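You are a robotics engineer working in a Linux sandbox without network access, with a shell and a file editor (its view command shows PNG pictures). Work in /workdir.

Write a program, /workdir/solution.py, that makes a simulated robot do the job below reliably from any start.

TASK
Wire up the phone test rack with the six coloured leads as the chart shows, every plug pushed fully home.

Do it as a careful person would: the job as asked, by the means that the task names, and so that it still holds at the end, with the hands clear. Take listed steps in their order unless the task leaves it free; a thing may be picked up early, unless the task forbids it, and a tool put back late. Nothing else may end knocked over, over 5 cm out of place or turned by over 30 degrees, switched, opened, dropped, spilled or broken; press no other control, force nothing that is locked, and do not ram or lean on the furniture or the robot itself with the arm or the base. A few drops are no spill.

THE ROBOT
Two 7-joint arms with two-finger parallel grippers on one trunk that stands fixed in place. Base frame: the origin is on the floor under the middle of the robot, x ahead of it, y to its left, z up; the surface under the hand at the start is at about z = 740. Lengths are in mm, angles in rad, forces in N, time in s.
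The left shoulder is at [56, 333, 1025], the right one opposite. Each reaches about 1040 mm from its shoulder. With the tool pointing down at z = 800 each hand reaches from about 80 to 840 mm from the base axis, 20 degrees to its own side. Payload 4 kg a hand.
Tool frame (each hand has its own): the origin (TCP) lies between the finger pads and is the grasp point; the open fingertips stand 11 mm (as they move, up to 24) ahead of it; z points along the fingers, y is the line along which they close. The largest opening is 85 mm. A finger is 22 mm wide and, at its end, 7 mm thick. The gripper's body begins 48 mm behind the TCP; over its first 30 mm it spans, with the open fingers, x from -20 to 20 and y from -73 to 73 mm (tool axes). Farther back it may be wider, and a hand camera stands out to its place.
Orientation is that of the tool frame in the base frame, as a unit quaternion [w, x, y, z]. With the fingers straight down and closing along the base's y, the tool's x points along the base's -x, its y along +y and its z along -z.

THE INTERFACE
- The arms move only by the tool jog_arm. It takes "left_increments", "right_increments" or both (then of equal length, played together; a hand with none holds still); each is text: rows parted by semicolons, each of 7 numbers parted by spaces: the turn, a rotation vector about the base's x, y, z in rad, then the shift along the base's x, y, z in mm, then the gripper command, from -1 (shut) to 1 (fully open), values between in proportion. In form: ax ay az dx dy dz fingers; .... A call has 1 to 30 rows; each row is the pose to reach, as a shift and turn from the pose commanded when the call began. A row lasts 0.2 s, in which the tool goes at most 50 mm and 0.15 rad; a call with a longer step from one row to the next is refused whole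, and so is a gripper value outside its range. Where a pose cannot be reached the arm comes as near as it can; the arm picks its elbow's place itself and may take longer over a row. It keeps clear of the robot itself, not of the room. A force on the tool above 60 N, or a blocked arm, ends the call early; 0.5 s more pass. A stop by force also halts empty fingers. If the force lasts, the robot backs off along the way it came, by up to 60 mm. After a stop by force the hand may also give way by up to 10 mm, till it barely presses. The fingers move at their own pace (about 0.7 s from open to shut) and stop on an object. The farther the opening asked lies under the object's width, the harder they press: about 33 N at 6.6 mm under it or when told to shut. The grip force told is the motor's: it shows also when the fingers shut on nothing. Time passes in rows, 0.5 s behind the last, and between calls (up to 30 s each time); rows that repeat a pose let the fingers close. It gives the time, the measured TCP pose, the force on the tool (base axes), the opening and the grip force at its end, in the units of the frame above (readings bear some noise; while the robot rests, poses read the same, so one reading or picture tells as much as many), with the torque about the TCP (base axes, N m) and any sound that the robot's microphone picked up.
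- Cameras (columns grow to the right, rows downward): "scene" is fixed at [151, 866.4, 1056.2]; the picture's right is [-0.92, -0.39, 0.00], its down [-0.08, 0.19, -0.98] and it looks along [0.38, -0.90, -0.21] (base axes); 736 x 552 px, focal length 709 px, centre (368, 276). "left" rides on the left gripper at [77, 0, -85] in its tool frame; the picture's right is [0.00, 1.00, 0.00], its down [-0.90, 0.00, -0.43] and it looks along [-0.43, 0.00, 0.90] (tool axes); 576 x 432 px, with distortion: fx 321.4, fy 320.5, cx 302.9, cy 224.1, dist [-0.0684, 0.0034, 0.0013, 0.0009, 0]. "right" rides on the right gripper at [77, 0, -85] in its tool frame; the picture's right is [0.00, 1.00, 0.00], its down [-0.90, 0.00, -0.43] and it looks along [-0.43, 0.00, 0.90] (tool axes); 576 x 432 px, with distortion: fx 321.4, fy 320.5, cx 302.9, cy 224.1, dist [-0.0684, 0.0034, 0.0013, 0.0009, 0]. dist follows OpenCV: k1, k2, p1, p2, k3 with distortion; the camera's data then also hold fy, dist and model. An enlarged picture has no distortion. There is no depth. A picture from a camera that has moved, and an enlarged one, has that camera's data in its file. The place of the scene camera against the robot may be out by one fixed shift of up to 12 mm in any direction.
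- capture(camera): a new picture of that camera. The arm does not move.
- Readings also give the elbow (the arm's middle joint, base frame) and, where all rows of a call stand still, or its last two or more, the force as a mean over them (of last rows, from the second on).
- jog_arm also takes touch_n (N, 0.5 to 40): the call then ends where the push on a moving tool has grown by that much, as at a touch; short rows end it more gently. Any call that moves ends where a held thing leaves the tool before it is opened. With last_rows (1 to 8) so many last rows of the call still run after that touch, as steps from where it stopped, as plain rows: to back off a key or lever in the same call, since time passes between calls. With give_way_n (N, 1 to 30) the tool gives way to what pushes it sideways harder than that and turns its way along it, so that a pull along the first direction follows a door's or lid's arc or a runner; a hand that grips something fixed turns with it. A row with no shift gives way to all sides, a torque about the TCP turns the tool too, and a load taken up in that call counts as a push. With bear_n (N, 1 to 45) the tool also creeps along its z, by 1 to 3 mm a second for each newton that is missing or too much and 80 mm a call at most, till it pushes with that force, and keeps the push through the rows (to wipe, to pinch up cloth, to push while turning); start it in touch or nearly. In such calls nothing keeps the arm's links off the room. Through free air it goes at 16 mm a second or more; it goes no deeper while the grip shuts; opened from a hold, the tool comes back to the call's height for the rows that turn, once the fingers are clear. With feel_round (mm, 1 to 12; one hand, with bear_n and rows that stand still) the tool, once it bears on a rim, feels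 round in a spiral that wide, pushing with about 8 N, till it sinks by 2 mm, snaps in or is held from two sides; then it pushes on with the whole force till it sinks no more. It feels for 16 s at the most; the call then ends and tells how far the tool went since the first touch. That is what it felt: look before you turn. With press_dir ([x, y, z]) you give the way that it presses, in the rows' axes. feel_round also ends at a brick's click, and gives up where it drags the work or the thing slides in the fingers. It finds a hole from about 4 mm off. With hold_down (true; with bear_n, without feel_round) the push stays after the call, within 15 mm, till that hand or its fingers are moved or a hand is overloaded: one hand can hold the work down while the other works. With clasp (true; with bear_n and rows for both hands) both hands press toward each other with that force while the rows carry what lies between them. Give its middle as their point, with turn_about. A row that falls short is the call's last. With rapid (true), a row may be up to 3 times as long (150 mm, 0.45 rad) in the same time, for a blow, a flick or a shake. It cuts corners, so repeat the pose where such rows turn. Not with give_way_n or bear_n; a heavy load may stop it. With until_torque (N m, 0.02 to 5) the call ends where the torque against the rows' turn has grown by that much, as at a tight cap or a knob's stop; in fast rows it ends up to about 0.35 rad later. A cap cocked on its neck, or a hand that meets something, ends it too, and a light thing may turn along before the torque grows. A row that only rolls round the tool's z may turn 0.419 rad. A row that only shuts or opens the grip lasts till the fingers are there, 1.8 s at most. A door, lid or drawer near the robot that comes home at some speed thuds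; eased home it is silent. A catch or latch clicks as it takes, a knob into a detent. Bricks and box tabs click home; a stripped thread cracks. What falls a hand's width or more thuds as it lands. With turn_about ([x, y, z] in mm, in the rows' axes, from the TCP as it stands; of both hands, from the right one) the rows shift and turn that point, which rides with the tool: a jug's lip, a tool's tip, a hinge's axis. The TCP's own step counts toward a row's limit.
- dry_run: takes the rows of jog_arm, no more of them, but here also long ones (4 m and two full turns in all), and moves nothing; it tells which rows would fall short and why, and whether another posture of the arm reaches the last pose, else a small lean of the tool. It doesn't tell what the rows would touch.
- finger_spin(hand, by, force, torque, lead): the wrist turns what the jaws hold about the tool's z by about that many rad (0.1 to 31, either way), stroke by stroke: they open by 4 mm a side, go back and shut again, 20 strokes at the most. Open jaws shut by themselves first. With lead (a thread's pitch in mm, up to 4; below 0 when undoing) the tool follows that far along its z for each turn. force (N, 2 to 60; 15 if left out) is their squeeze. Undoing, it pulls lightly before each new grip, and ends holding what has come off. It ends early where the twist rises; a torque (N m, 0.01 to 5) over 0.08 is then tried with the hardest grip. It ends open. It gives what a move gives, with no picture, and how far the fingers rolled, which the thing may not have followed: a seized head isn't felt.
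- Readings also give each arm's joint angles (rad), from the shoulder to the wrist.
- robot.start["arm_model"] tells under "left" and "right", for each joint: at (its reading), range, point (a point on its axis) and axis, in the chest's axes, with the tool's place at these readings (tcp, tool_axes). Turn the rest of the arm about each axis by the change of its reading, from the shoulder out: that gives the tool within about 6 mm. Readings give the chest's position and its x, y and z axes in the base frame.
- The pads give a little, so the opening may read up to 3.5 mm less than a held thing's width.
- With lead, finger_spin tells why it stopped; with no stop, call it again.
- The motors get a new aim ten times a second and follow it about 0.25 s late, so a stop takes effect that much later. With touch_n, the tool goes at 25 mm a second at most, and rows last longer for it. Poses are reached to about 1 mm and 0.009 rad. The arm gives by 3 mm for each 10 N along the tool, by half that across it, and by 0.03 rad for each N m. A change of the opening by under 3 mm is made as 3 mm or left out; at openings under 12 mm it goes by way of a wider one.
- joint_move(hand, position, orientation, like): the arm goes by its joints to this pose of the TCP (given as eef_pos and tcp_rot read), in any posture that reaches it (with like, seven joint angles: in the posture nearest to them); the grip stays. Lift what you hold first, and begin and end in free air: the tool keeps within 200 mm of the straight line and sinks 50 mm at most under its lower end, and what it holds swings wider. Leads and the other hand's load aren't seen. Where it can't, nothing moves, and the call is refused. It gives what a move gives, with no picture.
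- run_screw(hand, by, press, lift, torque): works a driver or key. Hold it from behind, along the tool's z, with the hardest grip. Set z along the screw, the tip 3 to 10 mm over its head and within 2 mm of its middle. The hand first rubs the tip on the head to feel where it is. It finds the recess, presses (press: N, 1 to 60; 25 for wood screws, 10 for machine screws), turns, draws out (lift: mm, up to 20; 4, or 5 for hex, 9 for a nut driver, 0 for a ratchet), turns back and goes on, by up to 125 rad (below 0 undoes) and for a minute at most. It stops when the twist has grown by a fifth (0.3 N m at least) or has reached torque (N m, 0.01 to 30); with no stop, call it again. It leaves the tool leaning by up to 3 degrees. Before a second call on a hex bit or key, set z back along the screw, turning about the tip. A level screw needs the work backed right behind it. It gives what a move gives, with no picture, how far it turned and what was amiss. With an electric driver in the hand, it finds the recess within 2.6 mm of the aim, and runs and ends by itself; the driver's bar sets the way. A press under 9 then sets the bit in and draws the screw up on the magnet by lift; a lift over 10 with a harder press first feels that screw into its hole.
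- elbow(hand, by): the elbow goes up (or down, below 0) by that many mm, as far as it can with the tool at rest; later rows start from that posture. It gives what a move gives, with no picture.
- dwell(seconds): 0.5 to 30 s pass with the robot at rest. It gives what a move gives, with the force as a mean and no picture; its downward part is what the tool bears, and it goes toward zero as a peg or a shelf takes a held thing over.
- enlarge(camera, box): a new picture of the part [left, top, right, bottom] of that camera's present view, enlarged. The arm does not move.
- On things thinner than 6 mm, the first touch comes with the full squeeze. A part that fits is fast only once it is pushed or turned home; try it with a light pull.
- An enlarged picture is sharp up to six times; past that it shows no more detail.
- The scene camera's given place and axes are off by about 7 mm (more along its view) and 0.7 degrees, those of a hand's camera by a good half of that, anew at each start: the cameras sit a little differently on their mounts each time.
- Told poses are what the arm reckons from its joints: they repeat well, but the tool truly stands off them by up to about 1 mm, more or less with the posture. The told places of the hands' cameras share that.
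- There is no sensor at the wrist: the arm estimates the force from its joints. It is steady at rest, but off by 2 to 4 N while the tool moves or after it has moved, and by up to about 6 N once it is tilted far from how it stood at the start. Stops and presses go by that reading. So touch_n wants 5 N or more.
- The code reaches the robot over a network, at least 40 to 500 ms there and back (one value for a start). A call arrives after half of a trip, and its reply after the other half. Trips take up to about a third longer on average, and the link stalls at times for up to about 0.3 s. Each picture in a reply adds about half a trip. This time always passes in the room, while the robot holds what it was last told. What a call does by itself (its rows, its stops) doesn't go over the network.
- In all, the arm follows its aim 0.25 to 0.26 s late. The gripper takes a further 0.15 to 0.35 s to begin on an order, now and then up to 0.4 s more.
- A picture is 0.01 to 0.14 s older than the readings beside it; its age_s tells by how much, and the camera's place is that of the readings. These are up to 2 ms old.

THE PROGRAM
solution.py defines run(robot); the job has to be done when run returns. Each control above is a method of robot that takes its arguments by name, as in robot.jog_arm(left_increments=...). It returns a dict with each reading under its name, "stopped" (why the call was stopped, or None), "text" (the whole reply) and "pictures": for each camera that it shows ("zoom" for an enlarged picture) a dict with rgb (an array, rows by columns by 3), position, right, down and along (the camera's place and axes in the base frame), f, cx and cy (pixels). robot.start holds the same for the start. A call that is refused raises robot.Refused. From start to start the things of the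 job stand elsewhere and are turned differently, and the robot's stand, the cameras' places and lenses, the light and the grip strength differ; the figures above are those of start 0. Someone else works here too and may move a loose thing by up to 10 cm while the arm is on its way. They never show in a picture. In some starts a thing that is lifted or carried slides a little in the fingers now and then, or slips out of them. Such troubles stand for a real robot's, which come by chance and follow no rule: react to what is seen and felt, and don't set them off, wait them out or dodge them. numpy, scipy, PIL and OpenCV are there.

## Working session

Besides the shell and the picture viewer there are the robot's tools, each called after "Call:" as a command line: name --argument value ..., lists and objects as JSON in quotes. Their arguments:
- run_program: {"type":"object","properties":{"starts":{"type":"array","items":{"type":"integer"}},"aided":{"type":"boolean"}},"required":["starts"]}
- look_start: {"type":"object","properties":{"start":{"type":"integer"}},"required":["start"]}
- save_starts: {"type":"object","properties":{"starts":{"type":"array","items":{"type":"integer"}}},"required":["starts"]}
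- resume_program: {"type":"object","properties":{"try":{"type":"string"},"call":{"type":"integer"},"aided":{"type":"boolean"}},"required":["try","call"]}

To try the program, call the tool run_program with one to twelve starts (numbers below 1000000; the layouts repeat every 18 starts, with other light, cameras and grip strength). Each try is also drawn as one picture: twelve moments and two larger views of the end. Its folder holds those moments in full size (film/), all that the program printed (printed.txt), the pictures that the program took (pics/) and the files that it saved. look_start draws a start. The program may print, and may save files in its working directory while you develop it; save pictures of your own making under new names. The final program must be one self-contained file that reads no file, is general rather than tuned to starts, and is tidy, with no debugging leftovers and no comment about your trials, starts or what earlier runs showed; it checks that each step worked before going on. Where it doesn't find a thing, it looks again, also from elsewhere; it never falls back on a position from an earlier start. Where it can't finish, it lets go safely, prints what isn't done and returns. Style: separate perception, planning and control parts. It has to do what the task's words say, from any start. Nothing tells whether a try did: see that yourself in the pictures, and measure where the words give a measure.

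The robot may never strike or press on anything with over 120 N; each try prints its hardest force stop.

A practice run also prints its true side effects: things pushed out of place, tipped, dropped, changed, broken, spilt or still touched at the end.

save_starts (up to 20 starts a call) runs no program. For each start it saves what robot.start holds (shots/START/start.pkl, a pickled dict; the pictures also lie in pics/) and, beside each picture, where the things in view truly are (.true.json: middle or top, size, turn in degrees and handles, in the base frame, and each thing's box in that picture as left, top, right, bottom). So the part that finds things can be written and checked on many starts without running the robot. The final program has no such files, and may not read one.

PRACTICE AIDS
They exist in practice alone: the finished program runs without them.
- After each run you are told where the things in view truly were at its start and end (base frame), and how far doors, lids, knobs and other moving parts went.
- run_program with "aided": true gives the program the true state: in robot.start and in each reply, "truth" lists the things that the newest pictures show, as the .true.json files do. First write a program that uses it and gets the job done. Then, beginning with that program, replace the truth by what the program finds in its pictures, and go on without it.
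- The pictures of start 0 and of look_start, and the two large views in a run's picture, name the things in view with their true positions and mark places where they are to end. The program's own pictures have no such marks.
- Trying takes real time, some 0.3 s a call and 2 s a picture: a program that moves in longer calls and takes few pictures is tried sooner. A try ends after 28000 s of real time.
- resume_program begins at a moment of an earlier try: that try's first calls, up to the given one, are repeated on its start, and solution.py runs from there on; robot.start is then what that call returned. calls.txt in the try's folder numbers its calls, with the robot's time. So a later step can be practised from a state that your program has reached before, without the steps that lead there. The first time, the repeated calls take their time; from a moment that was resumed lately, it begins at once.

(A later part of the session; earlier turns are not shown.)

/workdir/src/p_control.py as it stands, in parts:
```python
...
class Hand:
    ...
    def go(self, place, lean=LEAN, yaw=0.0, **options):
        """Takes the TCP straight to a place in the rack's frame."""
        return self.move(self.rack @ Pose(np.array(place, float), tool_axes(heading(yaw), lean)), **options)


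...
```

```bash
cd /workdir && ls && cat build.py && cat src/a_geometry.py src/b_model.py src/c_views.py
```

```text
base0.py
build.py
cal.pkl
dev_cal.py
dev_sur.py
lib.py
mont.py
mounts.pkl
pics
runs
shots
solution.py
src
start0
t1.py
t2.py
t3.py
t4.py
t5.py
t6.py
t7.py
t8.py
v
import glob,sys
src=''.join(open(f).read() for f in sorted(glob.glob('/workdir/src/*.py')))
open('/workdir/lib.py','w').write(src)
if len(sys.argv)>1: src+='\n\n'+open(sys.argv[1]).read()
open('/workdir/solution.py','w').write(src)
"""Wires up the phone test rack: six leads, twelve plugs, each pushed home until it snaps.

Parts: the model of the job, perception, planning, control, and the job itself (run).
Lengths are in mm, angles in rad, forces in N.
"""
from dataclasses import dataclass, field

import cv2
import numpy as np
from scipy.optimize import least_squares
from scipy.spatial.transform import Rotation

# ======================================================================================
# Model: geometry helpers, the rack, the plugs, the chart and the gripper
# ======================================================================================

UP = np.array([0.0, 0.0, 1.0])


def unit(v):
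    return v / np.linalg.norm(v, axis=-1, keepdims=True)


def rot(vector):
    return Rotation.from_rotvec(vector).as_matrix()


def rotvec(matrix):
    return Rotation.from_matrix(matrix).as_rotvec()


def heading(yaw, pitch=0.0, roll=0.0):
    """Axes (forward, left, up) of a thing that points along yaw, with its nose raised by pitch."""
    return rot([0, 0, yaw]) @ rot([0, -pitch, 0]) @ rot([roll, 0, 0])


def wrap(angle):
    return (angle + np.pi) % (2 * np.pi) - np.pi


@dataclass
class Pose:
    p: np.ndarray
    R: np.ndarray

    def __call__(self, points):
        return np.asarray(points, float) @ self.R.T + self.p

    def __matmul__(self, other):
        return Pose(self(other.p), self.R @ other.R)

    def inverse(self):
        return Pose(-self.R.T @ self.p, self.R.T)

    def shifted(self, shift):
        return Pose(self.p + shift, self.R)

    def nudged(self, change):
        """This pose shifted by change[:3] and turned by change[3:], both in its own axes."""
        return self @ Pose(np.asarray(change[:3], float), rot(change[3:]))

    @property
    def yaw(self):
        return np.arctan2(self.R[1, 0], self.R[0, 0])

    @property
    def pitch(self):
        return np.arcsin(np.clip(self.R[2, 0], -1, 1))


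# Rack frame: the origin lies in the devices' common front plane, at the height of the sockets;
# x goes into the devices, y to the left, z up.
BENCH_Z = 740.0
SOCKET_HEIGHT = 45.0
DEVICES = {  # left edge, right edge, depth, top
    "supply": (382, 309, 122, 49), "blue phone": (293, 220, 143, 8), "red phone": (203, 130, 143, 8),
    "hub": (111, -72, 90, 27), "meter": (-86, -178, 78, 51), "jig": (-193, -292, 120, 24),
    "speaker": (-307, -386, 80, 90),
}
SOCKETS = {  # place along the rack, kind of plug
    "supply": (345.3, "barrel"), "blue phone": (255.2, "slim"), "red phone": (165.2, "slim"),
    "hub 12 V": (89.2, "barrel"), "hub 1": (43.1, "wide"), "hub 2": (-2.0, "wide"), "hub 3": (-47.1, "wide"),
    "meter in": (-108.1, "slim"), "meter out": (-154.1, "wide"), "jig USB": (-217.0, "slim"),
    "jig audio": (-265.0, "jack"), "speaker": (-344.8, "jack"),
}
CHART = {
    "black": ("supply", "hub 12 V"), "blue": ("blue phone", "hub 1"), "red": ("red phone", "hub 2"),
    "white": ("hub 3", "meter in"), "yellow": ("meter out", "jig USB"), "green": ("jig audio", "speaker"),
}


@dataclass(frozen=True)
class Kind:
    """A kind of plug. Plug frame: origin on the axis at the body's front, x towards the metal nose."""
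    width: float
    height: float
    round: bool
    nose: tuple      # length, width and height of the metal part
    mouth: tuple     # inner width and height of its socket's rim


KINDS = {
    "wide": Kind(16.0, 9.0, False, (9.0, 12.0, 4.5), (13.3, 5.8)),
    "slim": Kind(12.0, 8.0, False, (7.0, 8.4, 3.0), (9.7, 3.7)),
    "barrel": Kind(11.0, 11.0, True, (9.0, 5.5, 5.5), (6.7, 6.7)),
    "jack": Kind(9.0, 9.0, True, (13.0, 3.5, 3.5), (4.6, 4.6)),
}
RIM_WIDTH = 0.6
BODY_LENGTH = 24.0
SLEEVE_END = -33.0      # the tapered sleeve runs from the body's back to here
CORD_RADIUS = 1.8


def socket_place(name):
    return np.array([0.0, SOCKETS[name][0], 0.0])


def socket_kind(name):
    return KINDS[SOCKETS[name][1]]


def ring(x, radius):
    angles = np.linspace(0, 2 * np.pi, 32, endpoint=False)
    return np.column_stack([np.full(32, x), radius * np.cos(angles), radius * np.sin(angles)])


def plug_parts(kind):
    """Corner points of a plug's convex parts: its body, its sleeve and the first of its cord."""
    edge = 1.2
    if kind.round:
        radius = kind.width / 2
        body = np.vstack([ring(0, radius)] + [ring(edge - BODY_LENGTH - edge * np.sin(a), radius - edge + edge * np.cos(a))
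                                              for a in np.linspace(0, np.pi / 2, 4)])
    else:
        ball = np.vstack([ring(edge * np.sin(a), edge * np.cos(a))[::2] for a in np.linspace(-np.pi / 2, np.pi / 2, 9)])
        half = np.array([BODY_LENGTH, kind.width, kind.height]) / 2
        body = ball + np.where(ball >= 0, 1, -1) * (half - edge) - [half[0], 0, 0]
    sleeve = np.vstack([ring(-BODY_LENGTH, 3.2), ring(SLEEVE_END, 2.4)])
    cord = np.vstack([ring(SLEEVE_END + 1, CORD_RADIUS + 0.3), ring(SLEEVE_END - 12, CORD_RADIUS + 1.5)])
    return body, sleeve, cord


# The gripper, in the tool frame.
FULL_OPENING = 85.0
FINGER_WIDTH = 22.0
FINGER_THICKNESS = 6.5
WRIST_SETBACK = 310.0
LEAN = 0.30      # the hand leans back from the rack by this much


def fingertip_reach(opening):
    """How far the fingertips stand ahead of the TCP; the linkage swings them forward as they shut."""
    return np.interp(opening, [0, 14, 30, 50, 70, 85], [24.1, 24.0, 23.3, 20.8, 16.2, 11.0])


def finger_corner(side, opening):
    """The outer corner of a finger's rounded tip, as it shows in the hand camera."""
    return np.array([FINGER_WIDTH / 2, side * (opening / 2 + FINGER_THICKNESS), fingertip_reach(opening) - 2.9])


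def tool_axes(axes, lean):
    """The tool's axes for a hand that faces along the given axes and leans back."""
    return axes @ rot([0, -lean, 0]) @ np.diag([-1.0, 1.0, -1.0])


# ======================================================================================
# Perception: pictures
# ======================================================================================

class View:
    """A picture and the camera that took it. mount corrects the camera's told place."""

    def __init__(self, picture, mount=np.zeros(6)):
        self.picture = picture
        self.rgb = np.asarray(picture["rgb"], np.float32)
        axes = np.column_stack([picture["right"], picture["down"], picture["along"]])
        self.told = Pose(np.array(picture["position"], float), Rotation.from_matrix(axes).as_matrix())
        self.pose = self.told.nudged(mount)
        self.focal = np.array([picture["f"], picture.get("fy", picture["f"])])
        self.centre = np.array([picture["cx"], picture["cy"]]) - 0.5
        self.dist = picture.get("dist")

    def project(self, points, camera=None):
        camera = camera or self.pose
        local = (points - camera.p) @ camera.R
        xy = local[..., :2] / np.maximum(local[..., 2:], 1.0)
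        if self.dist is not None:
            k1, k2, p1, p2, _ = self.dist
            x, y = xy[..., 0], xy[..., 1]
            r = np.minimum(x * x + y * y, 3.0)
            radial = 1 + k1 * r + k2 * r * r
            xy = np.stack([x * radial + 2 * p1 * x * y + p2 * (r + 2 * x * x),
                           y * radial + p1 * (r + 2 * y * y) + 2 * p2 * x * y], -1)
        return xy * self.focal + self.centre

    def inside(self, uv, margin=0.0):
        height, width = self.rgb.shape[:2]
        return ((uv[..., 0] >= margin) & (uv[..., 0] <= width - 1 - margin)
                & (uv[..., 1] >= margin) & (uv[..., 1] <= height - 1 - margin))

    def sample(self, uv, image=None):
        """Picture values at a two-dimensional array of pixel places."""
        uv = uv.astype(np.float32)
        return cv2.remap(self.rgb if image is None else image, uv[..., 0], uv[..., 1], cv2.INTER_LINEAR,
                         borderMode=cv2.BORDER_REPLICATE)

    def warp(self, points, image=None):
        """Picture values at a grid of points in space, and where the grid is in view."""
        uv = self.project(points)
        return self.sample(uv, image), self.inside(uv, 1.0)


def ramp(values, low, high):
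    return np.clip((values - low) / (high - low), 0, 1)


def bench_grey(rgb):
    """The colour in which the grey bench shows in a picture that it fills for a good part."""
    pixels = rgb.reshape(-1, 3)[::7]
    plain = pixels[np.ptp(pixels, axis=1) < 0.3 * pixels.max(axis=1)]
    level = plain.mean(axis=1)
    lit = plain[level > 0.6 * np.percentile(level, 85)]
    return np.median(lit, axis=0)


HUES = {"red": (0, 14), "orange": (26, 10), "yellow": (47, 12), "green": (130, 35), "blue": (220, 25)}


def hue_strength(relative, colour):
    """How strongly (0 to 1) each pixel has the colour; relative is the picture over the bench's grey."""
    hue, saturation, value = cv2.split(cv2.cvtColor(relative.astype(np.float32), cv2.COLOR_RGB2HSV))
    middle, reach = HUES[colour]
    off = np.abs((hue - middle + 180) % 360 - 180)
    return ramp(off, 1.4 * reach, 0.8 * reach) * ramp(saturation, 0.15, 0.42) * ramp(value, 0.12, 0.25)
```

```bash
cd /workdir && cat src/d_rack.py src/p_control.py dev_sur.py && cat mont.py
```

```text
# ======================================================================================
# Perception: the rack
# ======================================================================================

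def rack_marks():
    """Patches by which the rack is known from afar: (colour, height, outlines with their weights)."""
    def top(name, grow):
        left, right, depth, _ = DEVICES[name]
        return np.array([(-grow, left + grow), (depth + grow, left + grow),
                         (depth + grow, right - grow), (-grow, right - grow)], float)

    marks = [("orange", DEVICES["meter"][3], [(top("meter", 14), -1.0), (top("meter", 0), 1.0)])]
    for colour in ("blue", "red"):
        name = colour + " phone"
        marks.append((colour, DEVICES[name][3], [(top(name, 12), -0.7), (top(name, 1), 2.0), (top(name, -7), -0.7),
                                                 (top(name, -20), 0.0)]))
    return marks


def find_rack(views):
    """The rack's rough pose from the orange meter and the two phone cases, or None."""
    cell = 2.0
    xs, ys = np.arange(300, 1000, cell), np.arange(-700, 700, cell)
    grid = np.stack(np.meshgrid(xs, ys, indexing="ij"), -1)
    layers = []
    for colour, height, outlines in rack_marks():
        points = np.dstack([grid, np.full(grid.shape[:2], BENCH_Z + SOCKET_HEIGHT + height)])
        layer = np.zeros(grid.shape[:2], np.float32)
        for view in views:
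            strength, seen = view.warp(points, hue_strength(view.rgb / bench_grey(view.rgb), colour))
            layer = np.maximum(layer, strength * seen)
        layers.append((layer, outlines))
    best, reach = (0.0, None), 200
    for yaw in np.radians(np.arange(-20, 20.1, 1.0)):
        scores = []
        for layer, outlines in layers:
            kernel = np.zeros((2 * reach + 1, 2 * reach + 1), np.float32)
            for outline, weight in outlines:
                corners = (outline @ heading(yaw)[:2, :2].T / cell + reach)[:, ::-1]
                cv2.fillConvexPoly(kernel, np.round(corners * 16).astype(np.int32), weight, shift=4)
            scores.append(cv2.filter2D(layer, -1, kernel / kernel[kernel > 0].sum(), borderType=cv2.BORDER_CONSTANT))
        total = np.sum(scores, axis=0) * (np.min(scores, axis=0) > 0.08)
        i, j = np.unravel_index(total.argmax(), total.shape)
        if total[i, j] > best[0]:
            best = (total[i, j], Pose(np.array([xs[i], ys[j], BENCH_Z + SOCKET_HEIGHT]), heading(yaw)))
    return best[1] if best[0] > 0.8 else None


def socket_fit(view, rack, place, kind, reach, cell):
    """How well (0 to 1) a dark mouth in a light rim on a plain face explains the picture, for each offset
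    of up to reach (sideways, upwards) from place in the rack's front plane."""
    half = np.array(kind.mouth) / 2
    size = np.ceil((half + RIM_WIDTH + 1.6) / cell).astype(int)
    y, z = np.meshgrid(np.arange(-size[0], size[0] + 1) * cell, np.arange(-size[1], size[1] + 1) * cell)
    outside = np.hypot(y, z) - half[0] if kind.round else np.maximum(np.abs(y) - half[0], np.abs(z) - half[1])
    count = size + np.round(np.array(reach) / cell).astype(int)
    y, z = np.meshgrid(np.arange(-count[0], count[0] + 1) * cell, np.arange(-count[1], count[1] + 1) * cell)
    points = rack(place + np.stack([0 * y, y, z], -1))
    patch, seen = view.warp(points)
    pixels = view.project(points[count[1]:count[1] + 2, count[0]:count[0] + 2])
    blur = 0.8 / np.linalg.norm([pixels[0, 1] - pixels[0, 0], pixels[1, 0] - pixels[0, 0]], axis=1)
    mouth, framed = (cv2.GaussianBlur(ramp(outside - edge, cell / 2, -cell / 2), (0, 0), blur[0], sigmaY=blur[1])
                     for edge in (0.0, RIM_WIDTH))
    basis, scales = np.linalg.qr(np.stack([np.ones(mouth.size), framed.ravel(), mouth.ravel()], 1))
    basis = (basis * np.sign(np.diag(scales))).T.reshape(3, *mouth.shape).astype(np.float32)
    explained = spread = darkness = 0.0
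    for channel in cv2.split(patch - patch.mean(axis=(0, 1))):
        level, frame, hole = (cv2.matchTemplate(channel, part, cv2.TM_CCORR) for part in basis)
        explained = explained + frame ** 2 + hole ** 2
        spread = spread + cv2.matchTemplate(channel ** 2, np.ones_like(basis[0]), cv2.TM_CCORR) - level ** 2
        darkness = darkness - hole
    whole = cv2.matchTemplate(seen.astype(np.float32), np.ones_like(basis[0]), cv2.TM_CCORR) > mouth.size - 0.5
    return explained / (spread + 6.0 * mouth.size) * whole * (darkness > 1.5 * np.sqrt(mouth.size))


def peak_offset(response, cell):
    """The offset of a response's peak from its middle, as (columns, rows), to a fraction of a cell."""
    i, j = np.unravel_index(response[1:-1, 1:-1].argmax(), np.subtract(response.shape, 2))
    near = response[i:i + 3, j:j + 3]
    fine = [(line[0] - line[2]) / (2 * min(line[0] - 2 * line[1] + line[2], -1e-9)) for line in (near[1], near[:, 1])]
    return (np.array([j + 1, i + 1]) + np.clip(fine, -1, 1) - (np.array(response.shape[::-1]) - 1) / 2) * cell


def find_socket(view, rack, name, place, reach):
    """Where the picture shows the socket in the rack's front plane (rack frame), or None."""
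    kind = socket_kind(name)
    if not view.inside(view.project(rack(place)), -100):
        return None
    for cell, span in ((0.25, reach), (0.08, (0.5, 0.5))):
        fit = socket_fit(view, rack, place, kind, span, cell)
        if fit.max() < 0.65:
            return None
        place = place + np.r_[0.0, peak_offset(fit, cell)]
    return place


def find_finger_corners(view):
    """Pixel places of the two fingertips' outer corners against the lighter bench, or None."""
    cell, corners = 0.1, {}
    y, z = np.meshgrid(np.arange(-70, 71) * cell, np.arange(-60, 61) * cell)

    def step(inside, outside):
        return (outside / outside.sum() - inside / inside.sum()).astype(np.float32)

    edges = [step((abs(y - at) < 1) & (z < 0) & (z > -1), (abs(y - at) < 1) & (z > 0) & (z < 1)) for at in (-1.5, -3.5, -5.5)]
    edges += [step((abs(z - at) < 1) & (y < 0) & (y > -0.5), (abs(z - at) < 1) & (y > 0) & (y < 0.5)) for at in (-2, -4)]
    for side in (-1, 1):
        expected = finger_corner(side, view.opening)
        y, z = np.meshgrid(np.arange(-150, 151) * cell, np.arange(-210, 211) * cell)
        patch, _ = view.warp(view.tool(expected + np.stack([0 * y, side * y, z], -1)))
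        steps = np.array([cv2.matchTemplate(np.log(patch.mean(axis=2) + 10), edge, cv2.TM_CCORR) for edge in edges])
        score = steps.mean(axis=0) * (steps.min(axis=0) > 0.12)
        if score.max() == 0:
            return None
        outward, ahead = peak_offset(score, cell)
        corners[side] = view.project(view.tool(expected + [0, side * outward, ahead]))
    return corners


def fit_mount_and_rack(sightings, rack, mount):
    """The camera's true seat and the rack's pose that agree best with what was seen.

    A sighting is (view, pixel place, point, in_rack): a socket in the rack's frame, or a fingertip in the tool's.
    Returns the mount, the rack and the largest miss in mm.
    """
    def moved(x):
        return rack.nudged([*x[6:9], 0, 0, x[9]])

    def misses(x):
        found, rows = moved(x), []
        for view, uv, point, in_rack in sightings:
            camera, place = view.told.nudged(x[:6]), (found if in_rack else view.tool)(point)
            rows.append((view.project(place, camera) - uv) / view.focal * np.linalg.norm(place - camera.p))
        return np.ravel(rows)

    def cost(x):
        return np.r_[misses(x) / 0.15, x[:3] / 5, x[3:6] / 0.008, (moved(x).p[2] - BENCH_Z - SOCKET_HEIGHT) / 3,
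                     x[6:8] / 30, x[9] / 0.03]

    x = least_squares(cost, np.r_[mount, np.zeros(4)], loss="soft_l1", f_scale=2.0, x_scale="jac").x
    return x[:6], moved(x), np.abs(misses(x)).max()


# ======================================================================================
# Control
# ======================================================================================

class Rig:
    """The robot, its latest readings and its two hands."""

    def __init__(self, robot):
        self.robot = robot
        self.readings = robot.start
        self.hands = {name: Hand(self, name) for name in ("left", "right")}

    def call(self, control, **arguments):
        self.readings = getattr(self.robot, control)(**arguments)
        return self.readings


class Hand:
    """One arm with its gripper and camera."""

    def __init__(self, rig, name):
        self.rig, self.name = rig, name
        self.asked_opening = FULL_OPENING
        self.mount = np.zeros(6)
        self.rack = None
        self.lens = View(rig.robot.start["pictures"][name])
        self.camera_seat = self.pose.inverse() @ self.lens.told

    def reading(self, key):
        return np.array(self.rig.readings[f"{self.name}_{key}"], float)

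    @property
    def pose(self):
        w, x, y, z = self.reading("tcp_rot")
        return Pose(self.reading("eef_pos"), Rotation.from_quat([x, y, z, w]).as_matrix())

    @property
    def opening(self):
        return float(self.reading("grip_width"))

    def play(self, rows, **options):
        """Plays rows of (turn, shift) with the opening last asked."""
        fingers = np.clip(2 * self.asked_opening / FULL_OPENING - 1, -1, 1)
        text = ";".join(" ".join(f"{value:.4f}" for value in (*row, fingers)) for row in rows)
        return self.rig.call("jog_arm", **{self.name + "_increments": text}, **options)

    def move(self, *path, step=35.0, opening=None, **options):
        """Goes through the poses on straight lines. Returns why it stopped, or None."""
        if opening is not None:
            self.asked_opening = opening
        poses, last = [], self.pose
        for goal in path:
            shift, turn = goal.p - last.p, rotvec(goal.R @ last.R.T)
            count = int(max(1, np.ceil(np.linalg.norm(shift) / step), np.ceil(np.linalg.norm(turn) / 0.1)))
            poses += [Pose(last.p + shift * k / count, rot(turn * k / count) @ last.R) for k in range(1, count + 1)]
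            last = goal
        if "touch_n" not in options:
            poses.append(last)
        for first in range(0, len(poses), 30):
            start = self.pose
            rows = [np.r_[rotvec(pose.R @ start.R.T), pose.p - start.p] for pose in poses[first:first + 30]]
            stopped = self.play(rows, **options)["stopped"]
            if stopped:
                return stopped
        return None

    def grip(self, opening):
        self.asked_opening = opening
        self.play([np.zeros(6)] * 3)

    def look(self, points=None):
        """A picture from this hand, enlarged to the part that shows the given points."""
        width, height = self.lens.rgb.shape[1::-1]
        low, high = np.zeros(2), np.array([width, height], float)
        if points is not None:
            uv = self.lens.project(np.reshape(points, (-1, 3)), (self.pose @ self.camera_seat).nudged(self.mount))
            half = high * np.clip((np.ptp(uv, axis=0) / high).max(), 1 / 6, 1) / 2
            middle = np.clip((uv.min(axis=0) + uv.max(axis=0)) / 2, half, high - half)
            low, high = middle - half, middle + half
        reply = self.rig.robot.enlarge(camera=self.name, box=[int(round(value)) for value in (*low, *high)])
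        view = View(reply["pictures"]["zoom"], self.mount)
        view.tool, view.opening = view.told @ self.camera_seat.inverse(), self.opening
        return view

    def go(self, place, lean=LEAN, yaw=0.0, **options):
        """Takes the TCP straight to a place in the rack's frame."""
        return self.move(self.rack @ Pose(np.array(place, float), tool_axes(heading(yaw), lean)), **options)


PARKING = {"left": 345.0, "right": -320.0}
CALIBRATION_SPOTS = {"left": (45.0, 300.0), "right": (-100.0, -290.0)}


def park(hand):
    hand.go([0, PARKING[hand.name], 170], lean=0.0)


def calibrate(hand):
    """Finds how the hand's camera sits and where this arm reckons the rack to be. Returns whether it did."""
    inner, outer = CALIBRATION_SPOTS[hand.name]
    sightings = []
    hand.asked_opening = 50.0
    for shift in (0, 30, -30):
        hand.go([-110, inner + shift, 105])
        hand.grip(50.0)
        view = hand.look(hand.pose([finger_corner(side, 76.0) + [0, 0, 5] for side in (-1, 1)]))
        corners = find_finger_corners(view)
        if corners:
            sightings += [(view, uv, finger_corner(side, view.opening), False) for side, uv in corners.items()]
            break
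    else:
        return False
    hand.asked_opening = FULL_OPENING
    reach, sockets_seen = (25, 30), 0
    for back, along, up, half in ((-110, inner, 110, 110), (-45, inner, 65, 80), (-45, outer, 65, 85)):
        hand.go([back, along, up])
        view = hand.look(hand.rack([[0, along - half, 0], [0, along + half, 0]]))
        for name in SOCKETS:
            place = find_socket(view, hand.rack, name, socket_place(name), reach)
            if place is not None:
                sightings.append((view, view.project(hand.rack(place)), socket_place(name), True))
                sockets_seen += 1
        hand.mount, hand.rack, miss = fit_mount_and_rack(sightings, hand.rack, hand.mount)
        if sockets_seen >= 2:
            reach = (8, 8)
    hand.cal = (sockets_seen, miss)
    return sockets_seen >= 6 and miss < 0.8


def look_down(hand, back, along, half_width):
    """A picture from straight above a place on the bench (rack frame)."""
    hand.go([back + 50, along, 135], lean=-0.25, opening=FULL_OPENING)
    return hand.look(hand.rack([[back, along + side * half_width, -SOCKET_HEIGHT] for side in (-1, 1)]))

import pickle
def run(robot):
    rig=Rig(robot); log=[]; out=open('dbg.txt','w'); np.set_printoptions(suppress=True,precision=2,linewidth=200)
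    rack=find_rack([View(robot.start['pictures'][c]) for c in ('left','right')])
    L,R=rig.hands['left'],rig.hands['right']
    for h in (L,R): h.rack=rack; park(h)
    def keep(h,kind,v): log.append(dict(hand=h.name,kind=kind,pic=v.picture,mount=h.mount,rack=(h.rack.p,h.rack.R)))
    for h,us in ((L,(290,80)),(R,(-290,-80))):
        ok=calibrate(h)
        print(h.name,ok,h.cal,h.mount[:3],np.degrees(h.mount[3:]),h.rack.p,np.degrees(h.rack.yaw),file=out)
        for u in us:
            keep(h,'survey',look_down(h,-125,u,190)); print('   ',h.reading('elbow')-h.rack.p,h.reading('joint angles'),rig.readings['stopped'],file=out)
        s=1 if h is L else -1
        h.go([-60,s*440,60]); h.go([-60,s*440,-10],opening=12); h.grip(12); h.go([-60,s*440,-14])
        h.go([-60,s*440,-26],step=0.7,touch_n=5)
        print('   touch',h.name,(h.rack.inverse()(h.pose([11,0,24])))[2].round(2),h.pose([11,0,24])[2].round(2),h.reading('elbow')-h.rack.p,rig.readings['stopped'][:30],file=out)
        h.go([-60,s*440,60]); park(h)
    pickle.dump(log,open('log.pkl','wb')); out.close()
import sys,cv2,numpy as np
def mont(files,out,cols=3,scale=1.0,labels=None):
    ims=[cv2.imread(f) if isinstance(f,str) else f for f in files]
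    H=max(i.shape[0] for i in ims); W=max(i.shape[1] for i in ims)
    rows=(len(ims)+cols-1)//cols
    M=np.zeros((rows*H,cols*W,3),np.uint8)
    for k,i in enumerate(ims):
        i=i.copy()
        lab=labels[k] if labels else (files[k].split('/')[-1][:-4] if isinstance(files[k],str) else str(k))
        cv2.putText(i,lab,(5,15),0,0.5,(255,0,255),1)
        M[k//cols*H:k//cols*H+i.shape[0],k%cols*W:k%cols*W+i.shape[1]]=i
    if scale!=1: M=cv2.resize(M,None,fx=scale,fy=scale,interpolation=cv2.INTER_AREA)
    cv2.imwrite(out,M)
if __name__=='__main__':
    mont(sys.argv[3:],sys.argv[1],int(sys.argv[2]))
```

Call:
run_program --starts '[0,1,3,8]'

```text
start 0: the program crashed; ended at 18 s after 11 calls; force stops 0; side effects: none; picture: runs/007_start0/film.png
truly, at the start (base frame, mm): black lead middle [426.0, 354.0, 742.0]; black barrel plug middle [527.0, 396.0, 745.0], turned -81.0 degrees; black barrel plug middle [535.0, 345.0, 745.0], turned -81.0 degrees; blue lead middle [410.0, 207.0, 742.0]; blue slim plug middle [504.0, 259.0, 744.0], turned -75.0 degrees; blue wide plug middle [519.0, 209.0, 744.0], turned -75.0 degrees; red lead middle [368.0, 120.0, 742.0]; red slim plug middle [470.0, 154.0, 744.0], turned -86.0 degrees; red wide plug middle [475.0, 102.0, 744.0], turned -86.0 degrees; white lead middle [379.0, 4.0, 742.0]; white wide plug middle [472.0, 60.0, 744.0], turned -71.0 degrees; white slim plug middle [487.0, 11.0, 744.0], turned -75.0 degrees; yellow lead middle [388.0, -67.0, 742.0]; yellow wide plug middle [493.0, -38.0, 744.0], turned -87.0 degrees; yellow slim plug middle [493.0, -89.0, 744.0], turned -89.0 degrees; green lead middle [362.0, -200.0, 742.0]
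truly, at the end (base frame, mm): black lead middle [426.0, 354.0, 742.0]; black barrel plug middle [527.0, 396.0, 745.0], turned -81.0 degrees; black barrel plug middle [535.0, 345.0, 745.0], turned -81.0 degrees; blue lead middle [410.0, 207.0, 742.0]; blue slim plug middle [504.0, 259.0, 744.0], turned -75.0 degrees; blue wide plug middle [519.0, 209.0, 744.0], turned -75.0 degrees; red lead middle [368.0, 120.0, 742.0]; red slim plug middle [470.0, 154.0, 744.0], turned -86.0 degrees; red wide plug middle [475.0, 102.0, 744.0], turned -86.0 degrees; white lead middle [379.0, 4.0, 742.0]; white wide plug middle [472.0, 60.0, 744.0], turned -71.0 degrees; white slim plug middle [487.0, 11.0, 744.0], turned -75.0 degrees; yellow lead middle [388.0, -67.0, 742.0]; yellow wide plug middle [493.0, -38.0, 744.0], turned -87.0 degrees; yellow slim plug middle [493.0, -89.0, 744.0], turned -89.0 degrees; green lead middle [362.0, -200.0, 742.0]
Traceback (most recent call last):
  File "solution.py", line 525, in run
    print(h.name,ok,h.cal,h.mount[:3],np.degrees(h.mount[3:]),h.rack.p,np.degrees(h.rack.yaw),file=out)
                    ^^^^^
AttributeError: 'Hand' object has no attribute 'cal'

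start 1: the program crashed; ended at 19 s after 11 calls; force stops 0; side effects: none; picture: runs/007_start1/film.png
truly, at the start (base frame, mm): black lead middle [363.0, 264.0, 742.0]; black barrel plug middle [467.0, 230.0, 745.0], turned -122.0 degrees; black barrel plug middle [440.0, 186.0, 745.0], turned -122.0 degrees; blue lead middle [451.0, 137.0, 742.0]; blue slim plug middle [556.0, 114.0, 744.0], turned -117.0 degrees; blue wide plug middle [533.0, 67.0, 744.0], turned -117.0 degrees; red lead middle [452.0, -4.0, 742.0]; red slim plug middle [560.0, 2.0, 744.0], turned -101.0 degrees; red wide plug middle [551.0, -49.0, 744.0], turned -101.0 degrees; white lead middle [459.0, -128.0, 742.0]; white wide plug middle [568.0, -125.0, 744.0], turned -102.0 degrees; white slim plug middle [556.0, -175.0, 744.0], turned -102.0 degrees; yellow lead middle [398.0, -276.0, 742.0]; yellow wide plug middle [500.0, -238.0, 744.0], turned -83.0 degrees; yellow slim plug middle [505.0, -290.0, 744.0], turned -83.0 degrees; green lead middle [468.0, -328.0, 742.0]
truly, at the end (base frame, mm): black lead middle [363.0, 264.0, 742.0]; black barrel plug middle [467.0, 230.0, 745.0], turned -122.0 degrees; black barrel plug middle [440.0, 186.0, 745.0], turned -122.0 degrees; blue lead middle [451.0, 137.0, 742.0]; blue slim plug middle [556.0, 114.0, 744.0], turned -117.0 degrees; blue wide plug middle [533.0, 67.0, 744.0], turned -117.0 degrees; red lead middle [452.0, -4.0, 742.0]; red slim plug middle [560.0, 2.0, 744.0], turned -101.0 degrees; red wide plug middle [551.0, -49.0, 744.0], turned -101.0 degrees; white lead middle [459.0, -128.0, 742.0]; white wide plug middle [568.0, -125.0, 744.0], turned -102.0 degrees; white slim plug middle [556.0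, -175.0, 744.0], turned -102.0 degrees; yellow lead middle [398.0, -276.0, 742.0]; yellow wide plug middle [500.0, -238.0, 744.0], turned -83.0 degrees; yellow slim plug middle [505.0, -290.0, 744.0], turned -83.0 degrees; green lead middle [468.0, -328.0, 742.0]
Traceback (most recent call last):
  File "solution.py", line 525, in run
    print(h.name,ok,h.cal,h.mount[:3],np.degrees(h.mount[3:]),h.rack.p,np.degrees(h.rack.yaw),file=out)
                    ^^^^^
AttributeError: 'Hand' object has no attribute 'cal'

start 3: the program crashed; ended at 17 s after 11 calls; force stops 0; side effects: none; picture: runs/007_start3/film.png
truly, at the start (base frame, mm): black lead middle [319.0, 201.0, 742.0]; black barrel plug middle [426.0, 222.0, 745.0], turned -93.0 degrees; black barrel plug middle [424.0, 170.0, 745.0], turned -93.0 degrees; blue lead middle [260.0, 85.0, 743.0]; blue slim plug middle [358.0, 134.0, 744.0], turned -71.0 degrees; blue wide plug middle [365.0, 86.0, 745.0], turned -76.0 degrees; red lead middle [314.0, 34.0, 742.0]; red slim plug middle [422.0, 42.0, 744.0], turned -95.0 degrees; red wide plug middle [413.0, -8.0, 744.0], turned -100.0 degrees; white lead middle [334.0, -135.0, 742.0]; white wide plug middle [438.0, -105.0, 744.0], turned -88.0 degrees; white slim plug middle [439.0, -157.0, 744.0], turned -88.0 degrees; yellow lead middle [255.0, -215.0, 742.0]; yellow wide plug middle [356.0, -175.0, 744.0], turned -82.0 degrees; yellow slim plug middle [362.0, -227.0, 744.0], turned -82.0 degrees; green lead middle [258.0, -353.0, 742.0]
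truly, at the end (base frame, mm): black lead middle [319.0, 201.0, 742.0]; black barrel plug middle [426.0, 222.0, 745.0], turned -93.0 degrees; black barrel plug middle [424.0, 170.0, 745.0], turned -93.0 degrees; blue lead middle [260.0, 85.0, 743.0]; blue slim plug middle [358.0, 134.0, 744.0], turned -71.0 degrees; blue wide plug middle [365.0, 86.0, 745.0], turned -76.0 degrees; red lead middle [314.0, 34.0, 742.0]; red slim plug middle [422.0, 42.0, 744.0], turned -95.0 degrees; red wide plug middle [413.0, -8.0, 744.0], turned -100.0 degrees; white lead middle [334.0, -135.0, 742.0]; white wide plug middle [438.0, -105.0, 744.0], turned -88.0 degrees; white slim plug middle [439.0, -157.0, 744.0], turned -88.0 degrees; yellow lead middle [255.0, -215.0, 742.0]; yellow wide plug middle [356.0, -175.0, 744.0], turned -82.0 degrees; yellow slim plug middle [362.0, -227.0, 744.0], turned -82.0 degrees; green lead middle [258.0, -353.0, 742.0]
Traceback (most recent call last):
  File "solution.py", line 525, in run
    print(h.name,ok,h.cal,h.mount[:3],np.degrees(h.mount[3:]),h.rack.p,np.degrees(h.rack.yaw),file=out)
                    ^^^^^
AttributeError: 'Hand' object has no attribute 'cal'

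start 8: the program crashed; ended at 19 s after 11 calls; force stops 0; side effects: none; picture: runs/007_start8/film.png
truly, at the start (base frame, mm): black lead middle [363.0, 267.0, 742.0]; black barrel plug middle [461.0, 314.0, 745.0], turned -78.0 degrees; black barrel plug middle [472.0, 263.0, 745.0], turned -78.0 degrees; blue lead middle [311.0, 115.0, 742.0]; blue slim plug middle [412.0, 152.0, 744.0], turned -84.0 degrees; blue wide plug middle [418.0, 100.0, 744.0], turned -84.0 degrees; red lead middle [427.0, 125.0, 744.0]; red slim plug middle [531.0, 147.0, 744.0], turned -93.0 degrees; red wide plug middle [530.0, 95.0, 744.0], turned -93.0 degrees; white lead middle [403.0, -58.0, 743.0]; white wide plug middle [504.0, -20.0, 744.0], turned -75.0 degrees; white slim plug middle [509.0, -57.0, 744.0], turned -78.0 degrees; yellow lead middle [415.0, -110.0, 742.0]; yellow wide plug middle [525.0, -123.0, 744.0], turned -106.0 degrees; yellow slim plug middle [503.0, -166.0, 744.0], turned -106.0 degrees; green lead middle [402.0, -336.0, 742.0]
truly, at the end (base frame, mm): black lead middle [363.0, 267.0, 742.0]; black barrel plug middle [461.0, 314.0, 745.0], turned -78.0 degrees; black barrel plug middle [472.0, 263.0, 745.0], turned -78.0 degrees; blue lead middle [311.0, 115.0, 742.0]; blue slim plug middle [412.0, 152.0, 744.0], turned -84.0 degrees; blue wide plug middle [418.0, 100.0, 744.0], turned -84.0 degrees; red lead middle [427.0, 125.0, 744.0]; red slim plug middle [531.0, 147.0, 744.0], turned -93.0 degrees; red wide plug middle [530.0, 95.0, 744.0], turned -93.0 degrees; white lead middle [403.0, -58.0, 743.0]; white wide plug middle [504.0, -20.0, 744.0], turned -75.0 degrees; white slim plug middle [509.0, -57.0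, 744.0], turned -78.0 degrees; yellow lead middle [415.0, -110.0, 742.0]; yellow wide plug middle [525.0, -123.0, 744.0], turned -106.0 degrees; yellow slim plug middle [503.0, -166.0, 744.0], turned -106.0 degrees; green lead middle [402.0, -336.0, 742.0]
Traceback (most recent call last):
  File "solution.py", line 525, in run
    print(h.name,ok,h.cal,h.mount[:3],np.degrees(h.mount[3:]),h.rack.p,np.degrees(h.rack.yaw),file=out)
                    ^^^^^
AttributeError: 'Hand' object has no attribute 'cal'
```

```bash
cd /workdir && ls runs/007_start0/pics; cat runs/007_start0/calls.txt | cut -c1-200; python mont.py v/a.png 3 runs/007_start0/pics/*zoom*.png runs/007_start1/pics/*zoom*.png
```

```text
000_left.json
000_left.png
000_right.json
000_right.png
000_scene.json
000_scene.png
007_zoom.json
007_zoom.png
010_zoom.json
010_zoom.png
013_zoom.json
013_zoom.png
1 7.3 s jog_arm
2 9.3 s jog_arm
3 12.1 s jog_arm
4 13.3 s jog_arm
5 13.4 s enlarge
6 14.4 s jog_arm
7 15.7 s jog_arm
8 15.7 s enlarge
9 17.1 s jog_arm
10 18.3 s jog_arm
11 18.3 s enlarge
```

View /workdir/v/a.png

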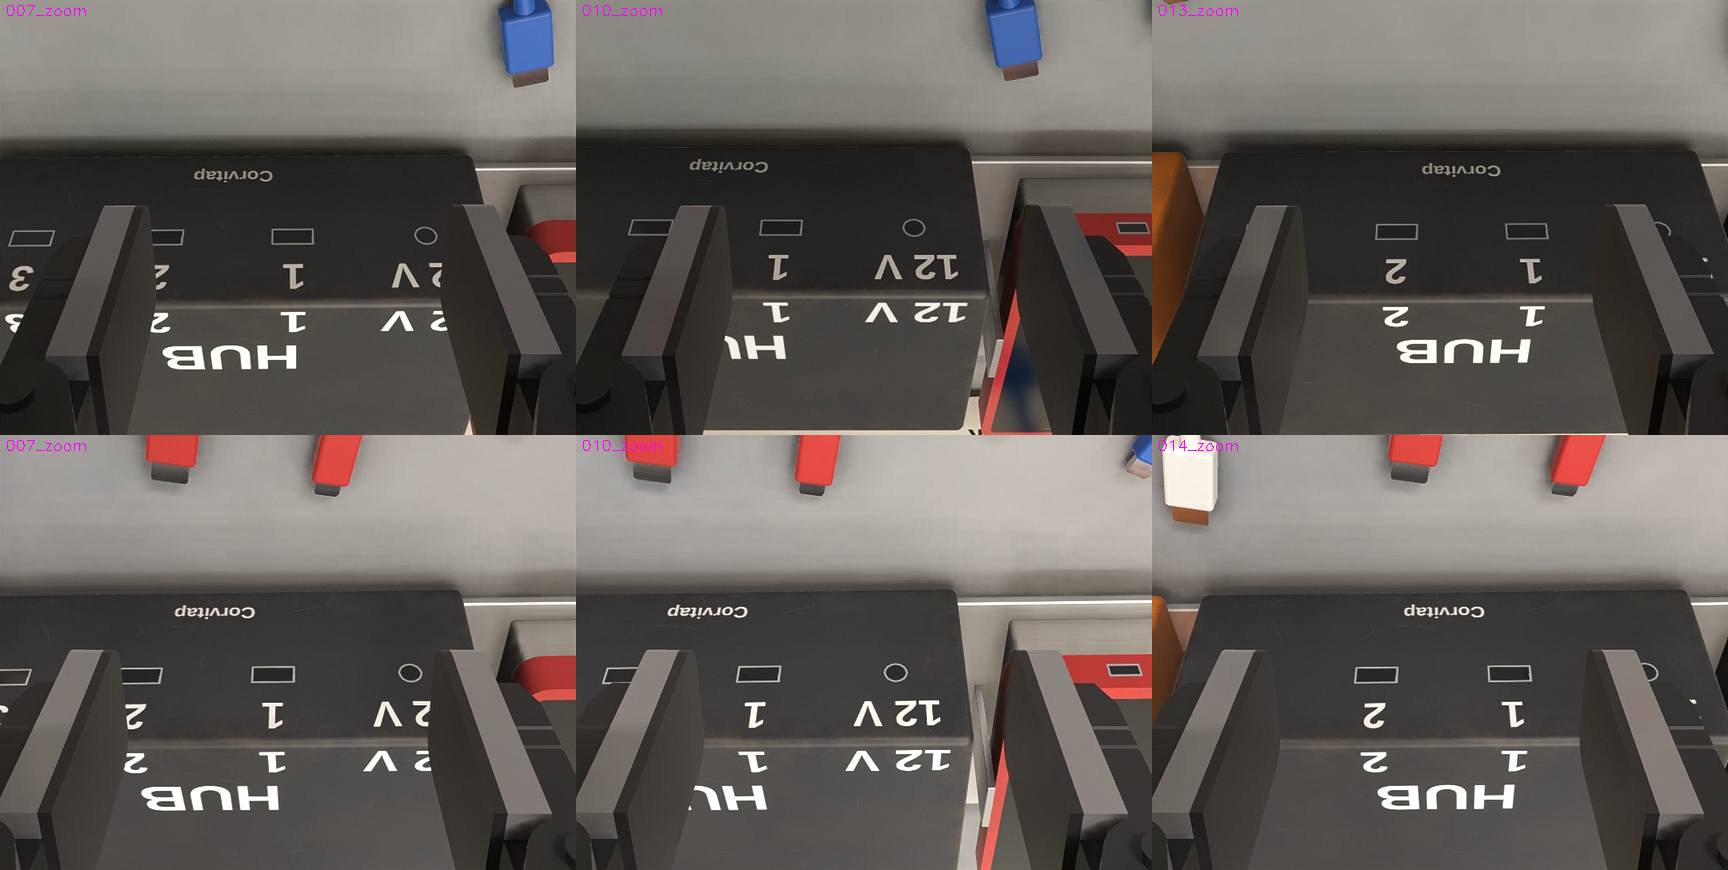

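```bash
cd /workdir && cat dev_cal.py | head -50; ls runs/006* | head -30; cat t8.py | head -40
```

```text
import pickle
def run(robot):
    rig=Rig(robot); log=[]
    rack=find_rack([View(robot.start['pictures'][c]) for c in ('left','right')])
    L,R=rig.hands['left'],rig.hands['right']
    def park(h): h.move(Pose(np.array([420,(330 if h.name=='left' else -300),1050.]),tool_axes(np.eye(3),0)))
    park(L); park(R)
    def shot(h,kind,pts):
        v=h.look(pts); log.append(dict(hand=h.name,kind=kind,pic=v.picture,tool=(v.tool.p,v.tool.R),w=v.opening,rd={k:x for k,x in rig.readings.items() if k!='pictures'},rack=(rack.p,rack.R)))
    for h,us in ((L,(290,200,45)),(R,(-290,-160,-45))):
        def at(x,y,z,yaw=0,lean=LEAN,roll=0):
            s=h.move(Pose(rack([x,y,z]),tool_axes(rack.R@heading(yaw,0,roll),lean)))
            print(h.name,x,y,z,yaw,lean,roll,s,h.reading('elbow'),h.reading('joint angles'))
        def sock(u,half=85): shot(h,'sock',rack([[0,u-half,0],[0,u+half,0]]))
        at(-150,us[1],190); sock(us[1],125); shot(h,'survey',None)
        for u in us:
            at(-45,u,65); sock(u,75)
        u=us[1]
        at(-120,u,40,lean=0.55); sock(u)
        at(-40,u,140,lean=0.05); sock(u)
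        at(-70,u-30,80,yaw=0.35); sock(u)
        at(-70,u+30,80,yaw=-0.35); sock(u)
        at(-70,u-30,100,roll=0.3); sock(u)
        at(-70,u+30,100,roll=-0.3); sock(u)
        at(-120,u,20)
        for w in (14,30,50,70):
            h.grip(w); shot(h,'finger',h.pose([[11,-w/2-16,fingertip_reach(w)],[11,w/2+16,fingertip_reach(w)]]))
        h.grip(85)
        at(-120,u,200)
        park(h)
    pickle.dump(log,open('log.pkl','wb'))
runs/006_start0:
calls.txt
film
film.png
log.pkl
pics
printed.txt
solution.py

runs/006_start14:
calls.txt
film
film.png
log.pkl
pics
printed.txt
solution.py

runs/006_start2:
calls.txt
film
film.png
log.pkl
pics
printed.txt
solution.py

runs/006_start5:
calls.txt
film
from lib import *
import pickle
ALL=pickle.load(open('cal.pkl','rb')); M=pickle.load(open('mounts.pkl','rb'))
for st,log in ALL.items():
  for e in log:
    if e['kind']=='finger' and 45<e['w']<55:
        v=View(e['pic']); v.tool=Pose(*e['tool']); v.opening=e['w']; c=find_finger_corners(v)
        v2=View(e['pic'],M[st,e['hand']])
        print(st,e['hand'],c and [(c[s]-v2.project(v.tool(finger_corner(s,e['w'])))).round(1) for s in c])
```

```bash
cd /workdir && python - <<'E'
s=open('src/p_control.py').read()
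s=s.replace("""    hand.asked_opening = 50.0
    for shift in (0, 30, -30):
        hand.go([-110, inner + shift, 105])
""","""    hand.go([-85, inner, 110], opening=50.0)
    for back, shift in ((-85, 0), (-85, 25), (-110, -25), (-140, 0)):
        hand.go([back, inner + shift, 20])
""")
open('src/p_control.py','w').write(s)
s=open('dev_sur.py').read()
s=s.replace("h.cal,","getattr(h,'cal',None),")
open('dev_sur.py','w').write(s)
E
python build.py dev_sur.py
```

```text
(no output)
```

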